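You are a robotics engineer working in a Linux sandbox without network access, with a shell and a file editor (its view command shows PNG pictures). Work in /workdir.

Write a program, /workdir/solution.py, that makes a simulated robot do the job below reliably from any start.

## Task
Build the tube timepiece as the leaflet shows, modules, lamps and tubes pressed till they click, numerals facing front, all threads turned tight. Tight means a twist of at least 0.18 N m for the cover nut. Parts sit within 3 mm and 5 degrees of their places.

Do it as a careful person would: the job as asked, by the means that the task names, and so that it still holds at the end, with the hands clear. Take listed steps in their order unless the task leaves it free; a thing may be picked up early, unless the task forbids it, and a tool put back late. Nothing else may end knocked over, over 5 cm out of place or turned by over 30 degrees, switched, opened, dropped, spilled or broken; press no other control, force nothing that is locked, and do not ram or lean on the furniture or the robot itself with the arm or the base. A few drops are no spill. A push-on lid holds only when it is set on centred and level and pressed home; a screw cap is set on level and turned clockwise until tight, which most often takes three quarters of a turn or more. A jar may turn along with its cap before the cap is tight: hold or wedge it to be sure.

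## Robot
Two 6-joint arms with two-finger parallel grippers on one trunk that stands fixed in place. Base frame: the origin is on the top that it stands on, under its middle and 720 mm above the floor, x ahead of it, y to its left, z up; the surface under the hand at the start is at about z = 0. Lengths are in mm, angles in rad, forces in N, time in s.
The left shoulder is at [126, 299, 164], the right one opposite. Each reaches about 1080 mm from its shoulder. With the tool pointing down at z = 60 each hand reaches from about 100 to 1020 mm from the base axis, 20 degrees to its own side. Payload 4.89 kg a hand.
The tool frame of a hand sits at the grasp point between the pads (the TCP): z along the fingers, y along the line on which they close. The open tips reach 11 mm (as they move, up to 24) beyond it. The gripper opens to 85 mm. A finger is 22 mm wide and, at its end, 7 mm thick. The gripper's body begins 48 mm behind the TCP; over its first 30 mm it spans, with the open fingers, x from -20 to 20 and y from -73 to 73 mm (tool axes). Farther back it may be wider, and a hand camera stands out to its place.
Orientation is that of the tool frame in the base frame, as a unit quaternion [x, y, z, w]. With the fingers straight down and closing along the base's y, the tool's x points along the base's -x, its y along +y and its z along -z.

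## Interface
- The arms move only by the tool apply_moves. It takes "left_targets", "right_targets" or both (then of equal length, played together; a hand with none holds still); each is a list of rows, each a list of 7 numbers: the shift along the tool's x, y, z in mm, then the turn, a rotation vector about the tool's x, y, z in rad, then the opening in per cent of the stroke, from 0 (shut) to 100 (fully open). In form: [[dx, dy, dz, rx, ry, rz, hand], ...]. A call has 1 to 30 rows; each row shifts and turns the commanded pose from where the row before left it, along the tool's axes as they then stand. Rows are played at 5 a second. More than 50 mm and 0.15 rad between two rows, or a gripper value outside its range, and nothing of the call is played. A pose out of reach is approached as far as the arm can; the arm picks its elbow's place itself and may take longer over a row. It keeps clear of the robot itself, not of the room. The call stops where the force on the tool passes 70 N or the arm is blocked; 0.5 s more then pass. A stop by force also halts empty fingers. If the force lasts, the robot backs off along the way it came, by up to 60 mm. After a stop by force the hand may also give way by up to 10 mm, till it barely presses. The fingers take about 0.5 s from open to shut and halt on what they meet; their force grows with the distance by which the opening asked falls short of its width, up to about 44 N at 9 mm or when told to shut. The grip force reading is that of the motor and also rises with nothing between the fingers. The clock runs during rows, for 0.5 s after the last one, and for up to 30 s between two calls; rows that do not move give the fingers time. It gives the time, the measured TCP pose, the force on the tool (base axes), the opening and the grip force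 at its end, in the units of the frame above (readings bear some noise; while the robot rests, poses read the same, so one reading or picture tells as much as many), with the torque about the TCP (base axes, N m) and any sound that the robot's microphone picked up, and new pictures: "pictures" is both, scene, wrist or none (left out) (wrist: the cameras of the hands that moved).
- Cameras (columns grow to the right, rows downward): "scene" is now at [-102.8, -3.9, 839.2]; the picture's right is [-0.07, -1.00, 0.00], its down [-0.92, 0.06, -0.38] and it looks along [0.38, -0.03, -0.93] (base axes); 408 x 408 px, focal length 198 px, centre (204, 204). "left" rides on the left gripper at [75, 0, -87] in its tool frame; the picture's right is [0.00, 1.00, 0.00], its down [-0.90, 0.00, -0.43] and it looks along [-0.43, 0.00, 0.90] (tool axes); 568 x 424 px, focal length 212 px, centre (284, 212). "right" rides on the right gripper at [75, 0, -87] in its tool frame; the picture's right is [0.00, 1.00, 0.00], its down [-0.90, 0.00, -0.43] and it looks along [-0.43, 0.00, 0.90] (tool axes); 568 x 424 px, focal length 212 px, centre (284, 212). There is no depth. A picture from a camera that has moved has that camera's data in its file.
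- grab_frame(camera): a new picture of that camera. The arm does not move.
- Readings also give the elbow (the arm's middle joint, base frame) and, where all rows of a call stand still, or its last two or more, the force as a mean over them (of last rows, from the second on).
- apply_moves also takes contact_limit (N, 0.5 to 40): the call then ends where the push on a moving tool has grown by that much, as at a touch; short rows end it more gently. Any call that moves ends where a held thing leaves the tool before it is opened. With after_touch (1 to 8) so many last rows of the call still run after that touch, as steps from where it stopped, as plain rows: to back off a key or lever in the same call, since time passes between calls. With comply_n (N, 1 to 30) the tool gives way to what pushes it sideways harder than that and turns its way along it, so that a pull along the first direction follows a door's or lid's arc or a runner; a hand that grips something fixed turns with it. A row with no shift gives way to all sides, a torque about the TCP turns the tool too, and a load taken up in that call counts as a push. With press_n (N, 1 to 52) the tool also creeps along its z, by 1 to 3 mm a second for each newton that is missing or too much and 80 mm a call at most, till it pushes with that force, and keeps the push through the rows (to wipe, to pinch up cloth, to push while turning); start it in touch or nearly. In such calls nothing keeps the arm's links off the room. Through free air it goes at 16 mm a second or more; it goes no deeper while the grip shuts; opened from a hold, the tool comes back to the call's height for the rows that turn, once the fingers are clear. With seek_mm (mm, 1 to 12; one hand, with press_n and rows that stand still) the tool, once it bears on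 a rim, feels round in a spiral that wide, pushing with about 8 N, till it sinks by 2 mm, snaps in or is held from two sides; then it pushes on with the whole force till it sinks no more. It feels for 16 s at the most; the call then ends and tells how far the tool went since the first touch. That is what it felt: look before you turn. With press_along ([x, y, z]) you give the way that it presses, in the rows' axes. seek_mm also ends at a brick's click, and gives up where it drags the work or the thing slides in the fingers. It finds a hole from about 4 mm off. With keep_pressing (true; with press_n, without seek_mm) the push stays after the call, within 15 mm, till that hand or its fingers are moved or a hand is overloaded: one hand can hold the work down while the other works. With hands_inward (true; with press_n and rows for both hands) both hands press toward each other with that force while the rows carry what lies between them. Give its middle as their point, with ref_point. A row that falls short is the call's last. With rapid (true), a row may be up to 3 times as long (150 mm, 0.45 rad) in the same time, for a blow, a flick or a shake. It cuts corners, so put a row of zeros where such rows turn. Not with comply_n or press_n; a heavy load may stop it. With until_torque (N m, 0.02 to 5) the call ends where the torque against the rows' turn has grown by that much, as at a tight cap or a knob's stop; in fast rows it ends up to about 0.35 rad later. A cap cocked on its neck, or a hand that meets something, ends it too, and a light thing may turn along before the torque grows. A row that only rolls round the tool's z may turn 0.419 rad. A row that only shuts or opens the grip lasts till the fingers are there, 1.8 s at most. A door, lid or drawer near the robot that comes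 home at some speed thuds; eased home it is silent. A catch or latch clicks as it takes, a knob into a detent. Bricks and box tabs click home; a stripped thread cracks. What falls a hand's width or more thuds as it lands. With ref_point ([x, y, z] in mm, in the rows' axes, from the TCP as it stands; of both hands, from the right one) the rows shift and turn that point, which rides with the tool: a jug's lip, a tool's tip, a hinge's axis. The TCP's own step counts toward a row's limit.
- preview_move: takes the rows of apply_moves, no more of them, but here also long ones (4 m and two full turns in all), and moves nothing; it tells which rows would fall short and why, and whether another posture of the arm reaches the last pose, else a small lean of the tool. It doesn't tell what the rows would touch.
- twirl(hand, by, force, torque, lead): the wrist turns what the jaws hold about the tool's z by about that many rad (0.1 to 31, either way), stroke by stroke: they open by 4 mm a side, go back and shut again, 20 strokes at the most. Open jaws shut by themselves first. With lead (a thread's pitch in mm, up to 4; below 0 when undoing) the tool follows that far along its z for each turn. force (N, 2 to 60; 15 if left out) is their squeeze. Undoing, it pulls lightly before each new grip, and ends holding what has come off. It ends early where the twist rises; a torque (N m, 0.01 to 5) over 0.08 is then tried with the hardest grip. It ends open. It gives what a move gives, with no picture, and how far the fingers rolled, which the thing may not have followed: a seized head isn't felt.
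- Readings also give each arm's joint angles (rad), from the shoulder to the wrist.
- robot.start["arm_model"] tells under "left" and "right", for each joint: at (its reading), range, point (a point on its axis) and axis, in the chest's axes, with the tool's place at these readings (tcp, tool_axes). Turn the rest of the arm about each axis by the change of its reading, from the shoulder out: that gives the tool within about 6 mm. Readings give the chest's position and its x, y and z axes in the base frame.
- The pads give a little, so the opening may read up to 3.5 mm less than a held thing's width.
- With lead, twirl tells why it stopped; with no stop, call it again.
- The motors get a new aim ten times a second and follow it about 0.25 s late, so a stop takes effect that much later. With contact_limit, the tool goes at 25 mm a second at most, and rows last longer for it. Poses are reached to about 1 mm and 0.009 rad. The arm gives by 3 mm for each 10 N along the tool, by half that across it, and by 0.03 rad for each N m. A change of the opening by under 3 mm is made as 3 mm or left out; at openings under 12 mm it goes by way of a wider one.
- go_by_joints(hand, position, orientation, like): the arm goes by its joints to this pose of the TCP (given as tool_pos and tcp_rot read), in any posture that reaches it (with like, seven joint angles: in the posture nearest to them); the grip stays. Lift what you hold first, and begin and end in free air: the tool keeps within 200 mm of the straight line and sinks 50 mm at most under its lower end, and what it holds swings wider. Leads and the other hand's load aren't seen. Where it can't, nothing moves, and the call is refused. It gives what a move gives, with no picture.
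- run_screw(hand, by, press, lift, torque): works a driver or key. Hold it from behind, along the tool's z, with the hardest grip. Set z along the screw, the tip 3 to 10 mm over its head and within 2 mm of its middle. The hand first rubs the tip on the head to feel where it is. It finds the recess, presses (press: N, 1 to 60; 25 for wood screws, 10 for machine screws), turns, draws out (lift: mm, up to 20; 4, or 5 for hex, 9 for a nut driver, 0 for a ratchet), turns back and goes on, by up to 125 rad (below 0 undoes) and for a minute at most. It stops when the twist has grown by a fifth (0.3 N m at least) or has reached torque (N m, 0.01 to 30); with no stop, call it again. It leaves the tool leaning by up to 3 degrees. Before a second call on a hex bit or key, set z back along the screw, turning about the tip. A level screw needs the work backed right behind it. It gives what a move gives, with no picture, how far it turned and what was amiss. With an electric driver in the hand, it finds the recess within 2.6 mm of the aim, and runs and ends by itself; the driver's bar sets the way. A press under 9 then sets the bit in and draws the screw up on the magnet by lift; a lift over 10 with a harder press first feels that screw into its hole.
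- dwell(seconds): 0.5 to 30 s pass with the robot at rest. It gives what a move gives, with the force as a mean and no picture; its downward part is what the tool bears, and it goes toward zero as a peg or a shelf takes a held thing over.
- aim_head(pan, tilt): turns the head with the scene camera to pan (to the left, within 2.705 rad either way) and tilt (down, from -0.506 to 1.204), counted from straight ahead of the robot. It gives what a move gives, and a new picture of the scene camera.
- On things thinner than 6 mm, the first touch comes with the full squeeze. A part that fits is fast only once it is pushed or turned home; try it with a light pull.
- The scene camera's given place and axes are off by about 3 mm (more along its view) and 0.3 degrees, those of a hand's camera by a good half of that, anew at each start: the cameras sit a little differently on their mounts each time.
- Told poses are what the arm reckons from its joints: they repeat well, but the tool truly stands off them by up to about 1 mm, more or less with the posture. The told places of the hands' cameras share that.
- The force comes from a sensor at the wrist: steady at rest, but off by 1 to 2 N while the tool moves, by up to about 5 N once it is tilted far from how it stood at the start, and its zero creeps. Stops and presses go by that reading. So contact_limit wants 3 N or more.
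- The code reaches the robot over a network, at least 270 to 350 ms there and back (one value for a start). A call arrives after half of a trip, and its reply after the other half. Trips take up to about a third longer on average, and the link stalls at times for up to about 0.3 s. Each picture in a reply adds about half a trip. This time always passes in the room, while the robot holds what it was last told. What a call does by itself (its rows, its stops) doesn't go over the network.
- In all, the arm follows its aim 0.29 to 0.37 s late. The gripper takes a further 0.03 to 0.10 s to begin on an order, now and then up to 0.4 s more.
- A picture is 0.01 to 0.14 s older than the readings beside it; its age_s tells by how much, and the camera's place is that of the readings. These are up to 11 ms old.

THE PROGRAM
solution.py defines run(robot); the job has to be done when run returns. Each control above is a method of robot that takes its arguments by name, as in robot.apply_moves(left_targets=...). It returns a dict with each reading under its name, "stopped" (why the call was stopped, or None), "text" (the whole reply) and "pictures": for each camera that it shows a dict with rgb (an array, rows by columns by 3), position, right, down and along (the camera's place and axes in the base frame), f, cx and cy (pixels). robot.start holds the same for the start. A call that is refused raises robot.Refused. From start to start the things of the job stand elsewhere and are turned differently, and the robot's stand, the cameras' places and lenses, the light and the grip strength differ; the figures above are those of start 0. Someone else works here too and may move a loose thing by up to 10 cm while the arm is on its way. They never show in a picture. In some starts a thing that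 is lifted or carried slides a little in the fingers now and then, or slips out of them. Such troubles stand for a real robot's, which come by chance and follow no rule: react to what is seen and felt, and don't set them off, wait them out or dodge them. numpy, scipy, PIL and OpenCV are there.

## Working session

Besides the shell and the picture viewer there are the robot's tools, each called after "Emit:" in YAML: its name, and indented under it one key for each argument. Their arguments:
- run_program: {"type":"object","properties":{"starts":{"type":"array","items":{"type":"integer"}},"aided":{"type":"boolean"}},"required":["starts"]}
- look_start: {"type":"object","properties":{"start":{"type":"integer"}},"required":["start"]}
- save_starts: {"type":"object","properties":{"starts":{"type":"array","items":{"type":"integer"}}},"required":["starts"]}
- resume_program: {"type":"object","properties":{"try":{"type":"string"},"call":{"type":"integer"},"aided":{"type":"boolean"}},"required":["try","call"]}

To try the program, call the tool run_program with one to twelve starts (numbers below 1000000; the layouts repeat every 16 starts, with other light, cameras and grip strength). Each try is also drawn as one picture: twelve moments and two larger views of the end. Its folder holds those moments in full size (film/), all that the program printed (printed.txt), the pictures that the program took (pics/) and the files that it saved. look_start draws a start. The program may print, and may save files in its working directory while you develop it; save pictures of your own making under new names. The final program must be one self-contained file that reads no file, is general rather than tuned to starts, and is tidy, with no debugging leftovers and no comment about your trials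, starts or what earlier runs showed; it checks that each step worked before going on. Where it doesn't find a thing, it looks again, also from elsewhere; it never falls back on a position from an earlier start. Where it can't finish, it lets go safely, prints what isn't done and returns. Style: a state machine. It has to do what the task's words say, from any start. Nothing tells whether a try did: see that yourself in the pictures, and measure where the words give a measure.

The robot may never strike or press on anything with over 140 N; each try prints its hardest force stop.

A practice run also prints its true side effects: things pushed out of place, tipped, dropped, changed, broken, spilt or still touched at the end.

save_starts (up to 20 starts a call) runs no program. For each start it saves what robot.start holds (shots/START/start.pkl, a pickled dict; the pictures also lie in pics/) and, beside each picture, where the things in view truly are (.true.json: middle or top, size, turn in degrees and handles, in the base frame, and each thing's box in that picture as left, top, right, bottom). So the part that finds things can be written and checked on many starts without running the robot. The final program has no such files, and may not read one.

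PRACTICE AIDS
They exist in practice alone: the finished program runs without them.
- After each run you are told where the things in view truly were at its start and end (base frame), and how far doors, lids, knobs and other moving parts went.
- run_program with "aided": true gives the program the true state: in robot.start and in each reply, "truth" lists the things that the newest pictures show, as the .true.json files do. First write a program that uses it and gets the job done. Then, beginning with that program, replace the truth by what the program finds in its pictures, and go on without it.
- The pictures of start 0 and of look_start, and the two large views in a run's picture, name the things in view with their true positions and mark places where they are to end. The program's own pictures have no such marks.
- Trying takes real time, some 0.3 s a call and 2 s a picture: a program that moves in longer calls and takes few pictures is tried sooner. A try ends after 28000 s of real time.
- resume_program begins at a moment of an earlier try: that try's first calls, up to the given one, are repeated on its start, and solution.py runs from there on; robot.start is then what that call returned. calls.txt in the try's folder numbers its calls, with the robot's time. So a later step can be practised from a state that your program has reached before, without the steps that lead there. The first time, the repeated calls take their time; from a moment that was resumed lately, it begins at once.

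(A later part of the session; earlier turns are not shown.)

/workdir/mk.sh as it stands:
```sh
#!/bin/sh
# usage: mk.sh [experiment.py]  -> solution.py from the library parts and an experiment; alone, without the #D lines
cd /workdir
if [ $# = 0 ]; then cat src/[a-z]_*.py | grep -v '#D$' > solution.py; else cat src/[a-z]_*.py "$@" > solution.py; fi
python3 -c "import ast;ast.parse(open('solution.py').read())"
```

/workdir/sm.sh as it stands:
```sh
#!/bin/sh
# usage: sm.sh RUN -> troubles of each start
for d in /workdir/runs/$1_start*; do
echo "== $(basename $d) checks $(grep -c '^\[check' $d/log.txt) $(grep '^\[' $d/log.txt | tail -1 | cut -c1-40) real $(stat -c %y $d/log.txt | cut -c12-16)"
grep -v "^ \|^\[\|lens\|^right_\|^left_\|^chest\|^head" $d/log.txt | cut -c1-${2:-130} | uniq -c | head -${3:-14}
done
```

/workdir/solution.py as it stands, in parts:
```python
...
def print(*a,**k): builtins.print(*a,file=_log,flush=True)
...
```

Emit:
run_program:
  starts: [13,190,191,192,193,194,195,196,197,198,199,202]
  aided: true

```text
start 13: the program ran to its end; ended at 1666 s after 797 calls; force stops 0; side effects: none; picture: runs/072_start13/film.png
truly, at the start (base frame, mm): clock plinth middle [215.0, 108.0, 26.0], turned 76.0 degrees; clock cover middle [367.0, 43.0, 14.0], turned -87.0 degrees; supply module middle [322.0, -306.0, 17.0], turned -98.0 degrees; controller module middle [332.0, -237.0, 16.0], turned -98.0 degrees; timekeeper module middle [343.0, -160.0, 16.0], turned -98.0 degrees; digit tube middle [334.0, 367.0, 39.0], turned -86.0 degrees; digit tube middle [386.0, 371.0, 39.0], turned -51.0 degrees; digit tube middle [338.0, 317.0, 39.0], turned -106.0 degrees; digit tube middle [389.0, 321.0, 39.0], turned -76.0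 degrees; digit tube middle [341.0, 267.0, 39.0], turned -126.0 degrees; digit tube middle [393.0, 271.0, 39.0], turned -71.0 degrees; dot lamp middle [344.0, 218.0, 29.0], turned -86.0 degrees; dot lamp middle [396.0, 221.0, 29.0], turned -86.0 degrees; leaflet middle [550.0, -50.0, 133.0], turned -87.0 degrees; cover rest middle [367.0, 43.0, 6.0], turned -87.0 degrees; leaflet middle [541.0, 395.0, 133.0], turned 90.0 degrees
truly, at the end (base frame, mm): clock plinth middle [216.0, 109.0, 26.0], turned 76.0 degrees; clock cover middle [235.0, 104.0, 42.0], turned 76.0 degrees; supply module middle [175.0, 42.0, 39.0], turned 76.0 degrees; controller module middle [193.0, 115.0, 38.0], turned 77.0 degrees; timekeeper module middle [209.0, 183.0, 38.0], turned 77.0 degrees; cover nut middle [263.0, 221.0, 51.0], turned 98.0 degrees; cover nut middle [206.0, -12.0, 51.0], turned 9.0 degrees; digit tube middle [213.0, 19.0, 62.0], turned 77.0 degrees; digit tube middle [231.0, 92.0, 62.0], turned 78.0 degrees; digit tube middle [255.0, 190.0, 62.0], turned 76.0 degrees; digit tube middle [237.0, 117.0, 62.0], turned 77.0 degrees; digit tube middle [220.0, 44.0, 62.0], turned 76.0 degrees; digit tube middle [249.0, 165.0, 62.0], turned 76.0 degrees; dot lamp middle [243.0, 141.0, 52.0], turned -130.0 degrees; dot lamp middle [225.0, 68.0, 52.0], turned 110.0 degrees

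start 190: the program ran to its end; ended at 1580 s after 792 calls; force stops 0; side effects: none; picture: runs/072_start190/film.png
truly, at the start (base frame, mm): clock plinth middle [195.0, 20.0, 26.0], turned -49.0 degrees; cover spacer middle [297.0, -150.0, 6.0], turned 85.0 degrees; cover spacer middle [279.0, -225.0, 6.0], turned -149.0 degrees; clock cover middle [375.0, 70.0, 14.0], turned -85.0 degrees; supply module middle [336.0, -449.0, 10.0], turned -116.0 degrees; controller module middle [405.0, -268.0, 16.0], turned -90.0 degrees; timekeeper module middle [385.0, -93.0, 9.0], turned -175.0 degrees; cover nut middle [344.0, -203.0, 8.0], turned -36.0 degrees; digit tube middle [284.0, 413.0, 39.0], turned -90.0 degrees; digit tube middle [336.0, 413.0, 39.0], turned -55.0 degrees; digit tube middle [284.0, 363.0, 39.0], turned -110.0 degrees; digit tube middle [336.0, 363.0, 39.0], turned -80.0 degrees; digit tube middle [284.0, 313.0, 39.0], turned -130.0 degrees; digit tube middle [336.0, 313.0, 39.0], turned -75.0 degrees; dot lamp middle [284.0, 263.0, 29.0], turned -90.0 degrees; dot lamp middle [336.0, 263.0, 29.0], turned -90.0 degrees
truly, at the end (base frame, mm): clock plinth middle [195.0, 22.0, 26.0], turned -51.0 degrees; cover spacer middle [105.0, 103.0, 34.0], turned -94.0 degrees; clock cover middle [181.0, 10.0, 42.0], turned -51.0 degrees; supply module middle [167.0, 95.0, 39.0], turned -51.0 degrees; controller module middle [214.0, 37.0, 38.0], turned -51.0 degrees; timekeeper module middle [258.0, -17.0, 38.0], turned -51.0 degrees; cover nut middle [256.0, -83.0, 51.0], turned -57.0 degrees; cover nut middle [105.0, 103.0, 51.0], turned -65.0 degrees; digit tube middle [142.0, 58.0, 62.0], turned -50.0 degrees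; digit tube middle [220.0, -38.0, 62.0], turned -51.0 degrees; digit tube middle [236.0, -58.0, 62.0], turned -51.0 degrees; digit tube middle [189.0, 0.0, 62.0], turned -50.0 degrees; digit tube middle [125.0, 78.0, 62.0], turned -50.0 degrees; digit tube middle [173.0, 20.0, 62.0], turned -51.0 degrees; dot lamp middle [157.0, 39.0, 52.0], turned -21.0 degrees; dot lamp middle [204.0, -19.0, 52.0], turned 99.0 degrees

start 191: the program ran to its end; ended at 1612 s after 788 calls; force stops 0; side effects: none; picture: runs/072_start191/film.png
truly, at the start (base frame, mm): clock plinth middle [186.0, -70.0, 26.0], turned -74.0 degrees; clock cover middle [336.0, 17.0, 14.0], turned -80.0 degrees; supply module middle [350.0, -469.0, 10.0], turned -90.0 degrees; controller module middle [331.0, -317.0, 16.0], turned -98.0 degrees; timekeeper module middle [341.0, -240.0, 16.0], turned -98.0 degrees; leaflet middle [508.0, -99.0, 133.0], turned -91.0 degrees; leaflet middle [491.0, 345.0, 133.0], turned 90.0 degrees; hood nut middle [675.0, 246.0, 125.0], turned 90.0 degrees; yellow scrap tray middle [675.0, 420.0, 13.0], turned 90.0 degrees; hood nut middle [675.0, 114.0, 125.0], turned 90.0 degrees; cover rest middle [336.0, 17.0, 6.0], turned -80.0 degrees; clogged cassette middle [675.0, -45.0, 10.0], turned 90.0 degrees; inlet hood middle [675.0, 180.0, 127.0], turned 90.0 degrees; fleece cassette middle [675.0, 180.0, 100.0], turned 90.0 degrees; new cassette middle [675.0, 180.0, 80.0], turned 90.0 degrees; carbon cassette middle [675.0, 180.0, 60.0], turned 90.0 degrees
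truly, at the end (base frame, mm): clock plinth middle [184.0, -70.0, 26.0], turned -74.0 degrees; clock cover middle [165.0, -75.0, 42.0], turned -74.0 degrees; supply module middle [186.0, 9.0, 39.0], turned -74.0 degrees; controller module middle [207.0, -63.0, 38.0], turned -73.0 degrees; timekeeper module middle [226.0, -130.0, 38.0], turned -74.0 degrees; digit tube middle [183.0, -135.0, 62.0], turned -73.0 degrees; digit tube middle [169.0, -88.0, 62.0], turned -73.0 degrees; digit tube middle [141.0, 9.0, 62.0], turned -73.0 degrees; digit tube middle [190.0, -160.0, 62.0], turned -73.0 degrees; dot lamp middle [155.0, -39.0, 52.0], turned -74.0 degrees; dot lamp middle [176.0, -111.0, 52.0], turned 46.0 degrees

start 192: the program ran to its end; ended at 1600 s after 850 calls; force stops 0; side effects: none; picture: runs/072_start192/film.png
truly, at the start (base frame, mm): clock plinth middle [188.0, 87.0, 26.0], turned -124.0 degrees; cover spacer middle [312.0, -278.0, 6.0], turned 169.0 degrees; cover spacer middle [289.0, -324.0, 6.0], turned -17.0 degrees; clock cover middle [374.0, 40.0, 14.0], turned -92.0 degrees; supply module middle [257.0, -478.0, 10.0], turned 91.0 degrees; controller module middle [405.0, -255.0, 16.0], turned -92.0 degrees; timekeeper module middle [408.0, -178.0, 16.0], turned -92.0 degrees; cover nut middle [242.0, -156.0, 8.0], turned -41.0 degrees; cover nut middle [310.0, -215.0, 8.0], turned 75.0 degrees; digit tube middle [307.0, 423.0, 39.0], turned -91.0 degrees; digit tube middle [359.0, 422.0, 39.0], turned -56.0 degrees; digit tube middle [306.0, 373.0, 39.0], turned -111.0 degrees; digit tube middle [358.0, 372.0, 39.0], turned -81.0 degrees; digit tube middle [305.0, 323.0, 39.0], turned -131.0 degrees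; digit tube middle [357.0, 322.0, 39.0], turned -76.0 degrees; dot lamp middle [304.0, 273.0, 29.0], turned -91.0 degrees
truly, at the end (base frame, mm): clock plinth middle [186.0, 85.0, 26.0], turned -124.0 degrees; clock cover middle [171.0, 96.0, 42.0], turned 56.0 degrees; supply module middle [248.0, 134.0, 39.0], turned -124.0 degrees; controller module middle [206.0, 72.0, 38.0], turned -124.0 degrees; timekeeper module middle [167.0, 14.0, 38.0], turned -123.0 degrees; cover nut middle [104.0, -4.0, 51.0], turned 92.0 degrees; cover nut middle [237.0, 195.0, 51.0], turned 161.0 degrees; digit tube middle [205.0, 147.0, 62.0], turned -125.0 degrees; digit tube middle [136.0, 44.0, 62.0], turned -124.0 degrees; digit tube middle [122.0, 22.0, 62.0], turned -123.0 degrees; digit tube middle [163.0, 85.0, 62.0], turned -124.0 degrees; digit tube middle [220.0, 169.0, 62.0], turned -123.0 degrees; digit tube middle [178.0, 106.0, 62.0], turned -123.0 degrees; dot lamp middle [150.0, 64.0, 52.0], turned 24.0 degrees; dot lamp middle [191.0, 127.0, 52.0], turned -96.0 degrees

start 193: the program ran to its end; ended at 2051 s after 972 calls; force stops 0; side effects: none; picture: runs/072_start193/film.png
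truly, at the start (base frame, mm): clock plinth middle [186.0, -1.0, 26.0], turned 123.0 degrees; clock cover middle [402.0, -30.0, 14.0], turned -90.0 degrees; digit tube middle [370.0, 250.0, 39.0], turned -55.0 degrees; dot lamp middle [388.0, 203.0, 29.0], turned -70.0 degrees; leaflet middle [555.0, -100.0, 133.0], turned -88.0 degrees; leaflet middle [541.0, 345.0, 133.0], turned 90.0 degrees; hood nut middle [725.0, 114.0, 125.0], turned 90.0 degrees; cover rest middle [402.0, -30.0, 6.0], turned -90.0 degrees; clogged cassette middle [725.0, -45.0, 10.0], turned 90.0 degrees; inlet hood middle [725.0, 180.0, 127.0], turned 90.0 degrees; yellow scrap tray middle [725.0, 420.0, 13.0], turned 90.0 degrees; fleece cassette middle [725.0, 180.0, 100.0], turned 90.0 degrees; new cassette middle [725.0, 180.0, 80.0], turned 90.0 degrees; carbon cassette middle [725.0, 180.0, 60.0], turned 90.0 degrees; whale rib middle [826.0, -208.0, 30.0], turned 90.0 degrees; module holder middle [332.0, -280.0, 7.0], turned -88.0 degrees
truly, at the end (base frame, mm): clock plinth middle [186.0, -2.0, 26.0], turned 123.0 degrees; clock cover middle [201.0, 9.0, 42.0], turned 123.0 degrees; supply module middle [207.0, -78.0, 39.0], turned 123.0 degrees; controller module middle [165.0, -15.0, 38.0], turned 124.0 degrees; timekeeper module middle [127.0, 44.0, 38.0], turned 125.0 degrees; cover nut middle [268.0, -91.0, 51.0], turned -110.0 degrees; cover nut middle [135.0, 109.0, 51.0], turned -29.0 degrees; digit tube middle [153.0, 82.0, 62.0], turned 123.0 degrees; digit tube middle [209.0, -2.0, 62.0], turned 125.0 degrees; digit tube middle [250.0, -65.0, 62.0], turned 125.0 degrees; digit tube middle [194.0, 20.0, 62.0], turned 125.0 degrees; digit tube middle [236.0,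 -43.0, 62.0], turned 124.0 degrees; digit tube middle [167.0, 60.0, 62.0], turned 123.0 degrees; dot lamp middle [181.0, 40.0, 52.0], turned -69.0 degrees; dot lamp middle [222.0, -23.0, 52.0], turned 172.0 degrees

start 194: the program ran to its end; ended at 1557 s after 791 calls; force stops 0; side effects: none; picture: runs/072_start194/film.png
truly, at the start (base frame, mm): clock plinth middle [166.0, 194.0, 26.0], turned -34.0 degrees; cover spacer middle [197.0, -188.0, 6.0], turned -64.0 degrees; cover spacer middle [275.0, 38.0, 6.0], turned 17.0 degrees; clock cover middle [369.0, 299.0, 14.0], turned -98.0 degrees; supply module middle [371.0, -239.0, 10.0], turned -2.0 degrees; controller module middle [385.0, -62.0, 16.0], turned -96.0 degrees; timekeeper module middle [393.0, 16.0, 16.0], turned -96.0 degrees; cover nut middle [265.0, -6.0, 8.0], turned 139.0 degrees; cover nut middle [338.0, 91.0, 8.0], turned 15.0 degrees; digit tube middle [241.0, 574.0, 39.0], turned -90.0 degrees; digit tube middle [293.0, 574.0, 39.0], turned -55.0 degrees; digit tube middle [241.0, 524.0, 39.0], turned -110.0 degrees; digit tube middle [293.0, 524.0, 39.0], turned -80.0 degrees; digit tube middle [241.0, 474.0, 39.0], turned -130.0 degrees; digit tube middle [293.0, 474.0, 39.0], turned -75.0 degrees; dot lamp middle [241.0, 424.0, 29.0], turned -90.0 degrees
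truly, at the end (base frame, mm): clock plinth middle [165.0, 192.0, 26.0], turned -35.0 degrees; clock cover middle [154.0, 177.0, 42.0], turned 144.0 degrees; supply module middle [118.0, 256.0, 39.0], turned -35.0 degrees; controller module middle [179.0, 212.0, 38.0], turned -36.0 degrees; timekeeper module middle [236.0, 172.0, 38.0], turned -35.0 degrees; digit tube middle [104.0, 213.0, 62.0], turned -35.0 degrees

start 195: the program ran to its end; ended at 1639 s after 792 calls; force stops 0; side effects: none; picture: runs/072_start195/film.png
truly, at the start (base frame, mm): clock plinth middle [220.0, 118.0, 26.0], turned 112.0 degrees; clock cover middle [384.0, 94.0, 14.0], turned -98.0 degrees; supply module middle [405.0, -288.0, 17.0], turned -90.0 degrees; controller module middle [405.0, -218.0, 16.0], turned -90.0 degrees; timekeeper module middle [405.0, -140.0, 16.0], turned -90.0 degrees; cover nut middle [268.0, -101.0, 8.0], turned -23.0 degrees; cover nut middle [351.0, -192.0, 8.0], turned 67.0 degrees; digit tube middle [294.0, 445.0, 39.0], turned -74.0 degrees; digit tube middle [343.0, 460.0, 39.0], turned -39.0 degrees; digit tube middle [308.0, 397.0, 39.0], turned -94.0 degrees; digit tube middle [358.0, 412.0, 39.0], turned -64.0 degrees; digit tube middle [322.0, 349.0, 39.0], turned -114.0 degrees; digit tube middle [372.0, 364.0, 39.0], turned -59.0 degrees; dot lamp middle [336.0, 302.0, 29.0], turned -74.0 degrees; dot lamp middle [386.0, 316.0, 29.0], turned -74.0 degrees; leaflet middle [539.0, 0.0, 133.0], turned -90.0 degrees
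truly, at the end (base frame, mm): clock plinth middle [220.0, 118.0, 26.0], turned 113.0 degrees; clock cover middle [238.0, 125.0, 42.0], turned 113.0 degrees; supply module middle [227.0, 40.0, 39.0], turned 113.0 degrees; controller module middle [197.0, 109.0, 38.0], turned 114.0 degrees; timekeeper module middle [170.0, 173.0, 38.0], turned 113.0 degrees; cover nut middle [284.0, 15.0, 51.0], turned 73.0 degrees; cover nut middle [190.0, 236.0, 51.0], turned 165.0 degrees; digit tube middle [213.0, 183.0, 62.0], turned 114.0 degrees; digit tube middle [242.0, 113.0, 62.0], turned 114.0 degrees; digit tube middle [271.0, 44.0, 62.0], turned 113.0 degrees; digit tube middle [232.0, 137.0, 62.0], turned 114.0 degrees; digit tube middle [261.0, 68.0, 62.0], turned 113.0 degrees; digit tube middle [203.0, 206.0, 62.0], turned 113.0 degrees; dot lamp middle [222.0, 160.0, 52.0], turned -81.0 degrees

start 196: the program ran to its end; ended at 1672 s after 862 calls; force stops 0; side effects: none; picture: runs/072_start196/film.png
truly, at the start (base frame, mm): clock plinth middle [184.0, 4.0, 26.0], turned 60.0 degrees; cover spacer middle [298.0, -177.0, 6.0], turned -66.0 degrees; clock cover middle [386.0, 38.0, 14.0], turned -96.0 degrees; supply module middle [404.0, -346.0, 17.0], turned -90.0 degrees; controller module middle [404.0, -276.0, 16.0], turned -90.0 degrees; timekeeper module middle [404.0, -198.0, 16.0], turned -90.0 degrees; cover nut middle [334.0, -294.0, 8.0], turned -115.0 degrees; digit tube middle [310.0, 377.0, 39.0], turned -112.0 degrees; digit tube middle [358.0, 358.0, 39.0], turned -77.0 degrees; digit tube middle [292.0, 331.0, 39.0], turned -132.0 degrees; digit tube middle [340.0, 312.0, 39.0], turned -102.0 degrees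; digit tube middle [273.0, 284.0, 39.0], turned -152.0 degrees; digit tube middle [322.0, 265.0, 39.0], turned -97.0 degrees; dot lamp middle [308.0, 186.0, 6.0], turned -100.0 degrees; leaflet middle [541.0, 395.0, 133.0], turned 90.0 degrees; leaflet middle [554.0, -49.0, 133.0], turned -94.0 degrees
truly, at the end (base frame, mm): clock plinth middle [183.0, 3.0, 26.0], turned 59.0 degrees; clock cover middle [199.0, -6.0, 42.0], turned 59.0 degrees; supply module middle [124.0, -49.0, 39.0], turned 59.0 degrees; controller module middle [163.0, 16.0, 38.0], turned 60.0 degrees; timekeeper module middle [199.0, 76.0, 38.0], turned 59.0 degrees; cover nut middle [138.0, -109.0, 51.0], turned -132.0 degrees; cover nut middle [261.0, 97.0, 51.0], turned -50.0 degrees; digit tube middle [231.0, 47.0, 62.0], turned 58.0 degrees; digit tube middle [206.0, 5.0, 62.0], turned 60.0 degrees; digit tube middle [245.0, 69.0, 62.0], turned 59.0 degrees; digit tube middle [193.0, -18.0, 62.0], turned 59.0 degrees; digit tube middle [154.0, -82.0, 62.0], turned 60.0 degrees; digit tube middle [168.0, -60.0, 62.0], turned 59.0 degrees; dot lamp middle [180.0, -39.0, 52.0], turned 71.0 degrees; dot lamp middle [219.0, 26.0, 52.0], turned 110.0 degrees

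start 197: the program ran to its end; ended at 1567 s after 762 calls; force stops 0; side effects: none; picture: runs/072_start197/film.png
truly, at the start (base frame, mm): clock plinth middle [130.0, -135.0, 26.0], turned 7.0 degrees; clock cover middle [402.0, 20.0, 14.0], turned -90.0 degrees; supply module middle [335.0, -345.0, 17.0], turned -114.0 degrees; controller module middle [364.0, -281.0, 16.0], turned -114.0 degrees; timekeeper module middle [396.0, -210.0, 16.0], turned -114.0 degrees; digit tube middle [308.0, 302.0, 39.0], turned -63.0 degrees; digit tube middle [300.0, 253.0, 39.0], turned -88.0 degrees; digit tube middle [293.0, 203.0, 39.0], turned -83.0 degrees; dot lamp middle [286.0, 154.0, 29.0], turned -98.0 degrees; leaflet middle [551.0, -46.0, 133.0], turned -87.0 degrees; leaflet middle [541.0, 395.0, 133.0], turned 90.0 degrees; hood nut middle [725.0, 296.0, 125.0], turned 90.0 degrees; cover rest middle [402.0, 20.0, 6.0], turned -90.0 degrees; clogged cassette middle [725.0, 5.0, 10.0], turned 90.0 degrees; inlet hood middle [725.0, 230.0, 127.0], turned 90.0 degrees; fleece cassette middle [725.0, 230.0, 100.0], turned 90.0 degrees
truly, at the end (base frame, mm): clock plinth middle [130.0, -134.0, 26.0], turned 7.0 degrees; clock cover middle [132.0, -154.0, 42.0], turned 7.0 degrees; supply module middle [53.0, -119.0, 39.0], turned 6.0 degrees; controller module middle [128.0, -110.0, 38.0], turned 7.0 degrees; timekeeper module middle [197.0, -102.0, 38.0], turned 7.0 degrees; cover nut middle [13.0, -168.0, 51.0], turned 19.0 degrees; digit tube middle [194.0, -146.0, 62.0], turned 7.0 degrees; digit tube middle [220.0, -143.0, 62.0], turned 6.0 degrees; digit tube middle [145.0, -152.0, 62.0], turned 8.0 degrees; digit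 tube middle [45.0, -164.0, 62.0], turned 8.0 degrees; digit tube middle [120.0, -155.0, 62.0], turned 6.0 degrees; dot lamp middle [170.0, -149.0, 52.0], turned 148.0 degrees

start 198: the program ran to its end; ended at 1627 s after 816 calls; force stops 0; side effects: none; picture: runs/072_start198/film.png
truly, at the start (base frame, mm): clock plinth middle [178.0, 46.0, 26.0], turned -105.0 degrees; cover spacer middle [233.0, -293.0, 6.0], turned 145.0 degrees; cover spacer middle [278.0, -310.0, 6.0], turned 114.0 degrees; clock cover middle [330.0, 38.0, 14.0], turned -95.0 degrees; supply module middle [354.0, -325.0, 17.0], turned -93.0 degrees; controller module middle [357.0, -255.0, 16.0], turned -93.0 degrees; timekeeper module middle [361.0, -177.0, 16.0], turned -93.0 degrees; cover nut middle [272.0, -222.0, 8.0], turned -80.0 degrees; cover nut middle [203.0, -191.0, 8.0], turned 1.0 degrees; digit tube middle [222.0, 408.0, 39.0], turned -90.0 degrees; digit tube middle [274.0, 408.0, 39.0], turned -55.0 degrees; digit tube middle [223.0, 358.0, 39.0], turned -110.0 degrees; digit tube middle [275.0, 358.0, 39.0], turned -80.0 degrees; digit tube middle [223.0, 308.0, 39.0], turned -130.0 degrees; digit tube middle [275.0, 308.0, 39.0], turned -75.0 degrees; dot lamp middle [223.0, 258.0, 29.0], turned -90.0 degrees
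truly, at the end (base frame, mm): clock plinth middle [178.0, 46.0, 26.0], turned -105.0 degrees; cover spacer middle [191.0, 167.0, 34.0], turned 115.0 degrees; clock cover middle [160.0, 51.0, 42.0], turned 75.0 degrees; supply module middle [221.0, 112.0, 39.0], turned -105.0 degrees; controller module middle [201.0, 40.0, 38.0], turned -106.0 degrees; cover nut middle [191.0, 167.0, 51.0], turned 1.0 degrees; digit tube middle [183.0, 136.0, 62.0], turned -104.0 degrees; digit tube middle [163.0, 64.0, 62.0], turned -106.0 degrees; digit tube middle [137.0, -34.0, 62.0], turned -105.0 degrees; digit tube middle [157.0, 39.0, 62.0], turned -104.0 degrees; digit tube middle [176.0, 111.0, 62.0], turned -104.0 degrees; digit tube middle [144.0, -9.0, 62.0], turned -104.0 degrees; dot lamp middle [170.0, 87.0, 52.0], turned -75.0 degrees; dot lamp middle [150.0, 15.0, 52.0], turned 45.0 degrees

start 199: the program ran to its end; ended at 1646 s after 822 calls; force stops 0; side effects: none; picture: runs/072_start199/film.png
truly, at the start (base frame, mm): clock plinth middle [201.0, 44.0, 26.0], turned -40.0 degrees; cover spacer middle [308.0, -205.0, 6.0], turned 135.0 degrees; cover spacer middle [367.0, -415.0, 6.0], turned 85.0 degrees; clock cover middle [398.0, 58.0, 14.0], turned -90.0 degrees; supply module middle [387.0, -346.0, 17.0], turned -83.0 degrees; controller module middle [379.0, -277.0, 16.0], turned -83.0 degrees; timekeeper module middle [371.0, -199.0, 16.0], turned -83.0 degrees; digit tube middle [342.0, 384.0, 39.0], turned -98.0 degrees; digit tube middle [394.0, 377.0, 39.0], turned -63.0 degrees; digit tube middle [335.0, 334.0, 39.0], turned -118.0 degrees; digit tube middle [387.0, 327.0, 39.0], turned -88.0 degrees; digit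 tube middle [328.0, 285.0, 39.0], turned -138.0 degrees; digit tube middle [380.0, 278.0, 39.0], turned -83.0 degrees; dot lamp middle [321.0, 235.0, 29.0], turned -98.0 degrees; dot lamp middle [373.0, 228.0, 29.0], turned -98.0 degrees; leaflet middle [553.0, -45.0, 133.0], turned -88.0 degrees
truly, at the end (base frame, mm): clock plinth middle [200.0, 43.0, 26.0], turned -41.0 degrees; clock cover middle [188.0, 28.0, 42.0], turned -41.0 degrees; supply module middle [159.0, 110.0, 39.0], turned -41.0 degrees; controller module middle [216.0, 61.0, 38.0], turned -40.0 degrees; timekeeper module middle [269.0, 15.0, 38.0], turned -41.0 degrees; cover nut middle [278.0, -51.0, 51.0], turned 22.0 degrees; cover nut middle [97.0, 107.0, 51.0], turned 30.0 degrees; digit tube middle [141.0, 69.0, 62.0], turned -41.0 degrees; digit tube middle [178.0, 37.0, 62.0], turned -41.0 degrees; digit tube middle [254.0, -30.0, 62.0], turned -41.0 degrees; digit tube middle [198.0, 20.0, 62.0], turned -40.0 degrees; digit tube middle [121.0, 86.0, 62.0], turned -40.0 degrees; digit tube middle [235.0, -13.0, 62.0], turned -40.0 degrees; dot lamp middle [159.0, 53.0, 52.0], turned -22.0 degrees; dot lamp middle [216.0, 4.0, 52.0], turned 94.0 degrees

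start 202: the program ran to its end; ended at 1783 s after 820 calls; force stops 0; side effects: none; picture: runs/072_start202/film.png
truly, at the start (base frame, mm): clock plinth middle [174.0, 244.0, 26.0], turned 7.0 degrees; cover spacer middle [246.0, 517.0, 6.0], turned 153.0 degrees; cover spacer middle [141.0, 486.0, 6.0], turned 94.0 degrees; clock cover middle [331.0, 553.0, 14.0], turned -83.0 degrees; supply module middle [355.0, 112.0, 17.0], turned -90.0 degrees; controller module middle [355.0, 182.0, 16.0], turned -90.0 degrees; timekeeper module middle [355.0, 260.0, 16.0], turned -90.0 degrees; cover nut middle [179.0, 445.0, 8.0], turned 152.0 degrees; digit tube middle [200.0, 836.0, 39.0], turned -115.0 degrees; digit tube middle [247.0, 814.0, 39.0], turned -80.0 degrees; digit tube middle [179.0, 791.0, 39.0], turned -135.0 degrees; digit tube middle [226.0, 769.0, 39.0], turned -105.0 degrees; digit tube middle [158.0, 746.0, 39.0], turned -155.0 degrees; digit tube middle [205.0, 724.0, 39.0], turned -100.0 degrees; dot lamp middle [136.0, 701.0, 29.0], turned -115.0 degrees; dot lamp middle [184.0, 679.0, 29.0], turned -115.0 degrees
truly, at the end (base frame, mm): clock plinth middle [173.0, 245.0, 26.0], turned 7.0 degrees; clock cover middle [176.0, 226.0, 42.0], turned -173.0 degrees; supply module middle [96.0, 260.0, 39.0], turned 7.0 degrees; controller module middle [171.0, 269.0, 38.0], turned 7.0 degrees; timekeeper module middle [240.0, 277.0, 38.0], turned 7.0 degrees; cover nut middle [57.0, 212.0, 51.0], turned -98.0 degrees; digit tube middle [189.0, 227.0, 62.0], turned 8.0 degrees; digit tube middle [88.0, 216.0, 62.0], turned 6.0 degrees; digit tube middle [114.0, 219.0, 62.0], turned 8.0 degrees; digit tube middle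 [163.0, 224.0, 62.0], turned 8.0 degrees; dot lamp middle [213.0, 230.0, 52.0], turned 152.0 degrees; dot lamp middle [138.0, 221.0, 52.0], turned 73.0 degrees
```

```bash
cd /workdir && ./sm.sh 072 130 8 | tail -60
```

```text
== 072_start13 checks 16 [stand_up] t 1665.4 call 797 cpu 0.2  real 20:32
      1 FINAL [(1, 62.0), (2, 62.0), (0, 62.0), (1, 62.0), (0, 62.0), (0, 62.0)]
== 072_start190 checks 16 [stand_up] t 1579.6 call 792 cpu 1.1  real 20:31
      1 take: the fingers met something on their way to the timekeeper module
      1 FINAL [(1, 62.0), (0, 62.0), (0, 62.0), (1, 62.0), (1, 62.0), (0, 62.0)]
== 072_start191 checks 16 [stand_up] t 1611.5 call 788 cpu 0.5  real 20:32
      1 FINAL [(1, 62.0), (1, 62.0), (1, 62.0), (1, 62.0), (1, 62.0), (1, 62.0)]
== 072_start192 checks 16 [stand_up] t 1600.1 call 850 cpu 0.4  real 20:33
      1 FINAL [(-1, 62.0), (0, 62.0), (1, 62.0), (0, 62.0), (1, 62.0), (1, 62.0)]
== 072_start193 checks 16 [stand_up] t 2050.4 call 972 cpu 1.5  real 20:39
      1 bring: the right arm stopped short: stopped in row 13 (right hand): the held thing left the tool; the commanded pose is now the me
      1 bring: the left arm stopped short: stopped in row 7 (left hand): the held thing left the tool; the commanded pose is now the measu
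      1 FINAL [(0, 62.0), (2, 62.0), (2, 62.0), (2, 62.0), (1, 62.0), (0, 62.0)]
== 072_start194 checks 16 [stand_up] t 1557.0 call 791 cpu 1.1  real 20:31
      1 FINAL [(-1, 62.0), (1, 62.0), (0, 62.0), (0, 62.0), (1, 62.0), (0, 62.0)]
== 072_start195 checks 16 [stand_up] t 1638.8 call 792 cpu 0.3  real 20:34
      1 FINAL [(1, 62.0), (1, 62.0), (0, 62.0), (1, 62.0), (0, 62.0), (0, 62.0)]
== 072_start196 checks 16 [stand_up] t 1672.2 call 862 cpu 0.6  real 20:33
      1 take: the right arm stopped short: stopped in row 2 (right hand): the held thing left the tool; the commanded pose is now the meas
      1 FINAL [(-1, 62.0), (1, 62.0), (0, 62.0), (0, 62.0), (1, 62.0), (0, 62.0)]
== 072_start197 checks 16 [stand_up] t 1566.3 call 762 cpu 0.6  real 20:31
      1 FINAL [(0, 62.0), (0, 62.0), (-1, 62.0), (1, 62.0), (1, 62.0), (-1, 62.0)]
== 072_start198 checks 16 [stand_up] t 1626.6 call 816 cpu 0.5  real 20:34
      1 FINAL [(1, 62.0), (-1, 62.0), (0, 62.0), (1, 62.0), (1, 62.0), (1, 62.0)]
== 072_start199 checks 16 [stand_up] t 1646.0 call 822 cpu 0.4  real 20:34
      1 bring: the right arm stopped short: stopped in row 5 (right hand): the held thing left the tool; the commanded pose is now the mea
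      1 take: the right arm stopped short: stopped in row 2 (right hand): the held thing left the tool; the commanded pose is now the meas
      1 FINAL [(0, 62.0), (0, 62.0), (0, 62.0), (1, 62.0), (1, 62.0), (1, 62.0)]
== 072_start202 checks 16 [stand_up] t 1783.2 call 820 cpu 0.7  real 20:37
      1 FINAL [(1, 62.0), (-1, 62.0), (0, 62.0), (1, 62.0), (1, 62.0), (1, 62.0)]
```

```bash
cd /workdir && ./mk.sh && cmp solution.py bak/final_c20.py; wc -l solution.py; awk 'length>120' solution.py | wc -l; grep -n -i -E "debug|#D|open\(|truth|pickle|start [0-9]|trial|TODO" solution.py; grep -n "print(" solution.py; python3 - <<'EOF'
import ast,re,collections
src=open('/workdir/solution.py').read(); t=ast.parse(src)
names=collections.Counter(re.findall(r'[A-Za-z_]\w*',src))
defs=set()
for n in ast.walk(t):
    if isinstance(n,(ast.FunctionDef,ast.ClassDef)): defs.add(n.name)
    if isinstance(n,ast.Name) and isinstance(n.ctx,ast.Store): defs.add(n.id)
    if isinstance(n,ast.alias): defs.add(n.asname or n.name)
print('unused',[d for d in defs if names[d]<2 and d!='_'])
for f in ast.walk(t):
    if isinstance(f,ast.FunctionDef):
        st={n.id for n in ast.walk(f) if isinstance(n,ast.Name) and isinstance(n.ctx,ast.Store)}|{a.arg for a in f.args.args}
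        ld={n.id for n in ast.walk(f) if isinstance(n,ast.Name) and isinstance(n.ctx,ast.Load)}
        u=st-ld-{'_','self'}
        if u: print(f.name,u)
EOF
```

```text
2557 solution.py
0
1594:                    print(f'the {thing.kind.name} is no longer where it was')
1748:                print(f'{trouble}; trying another place to look from')
1881:            print('Not done:', ', '.join(SEATS[seat][0].name for seat in self.open))
1883:            print('Not done: a part that has popped loose is not pressed home again')
1889:            print(f'{state.__name__}: {trouble}')
unused []
```

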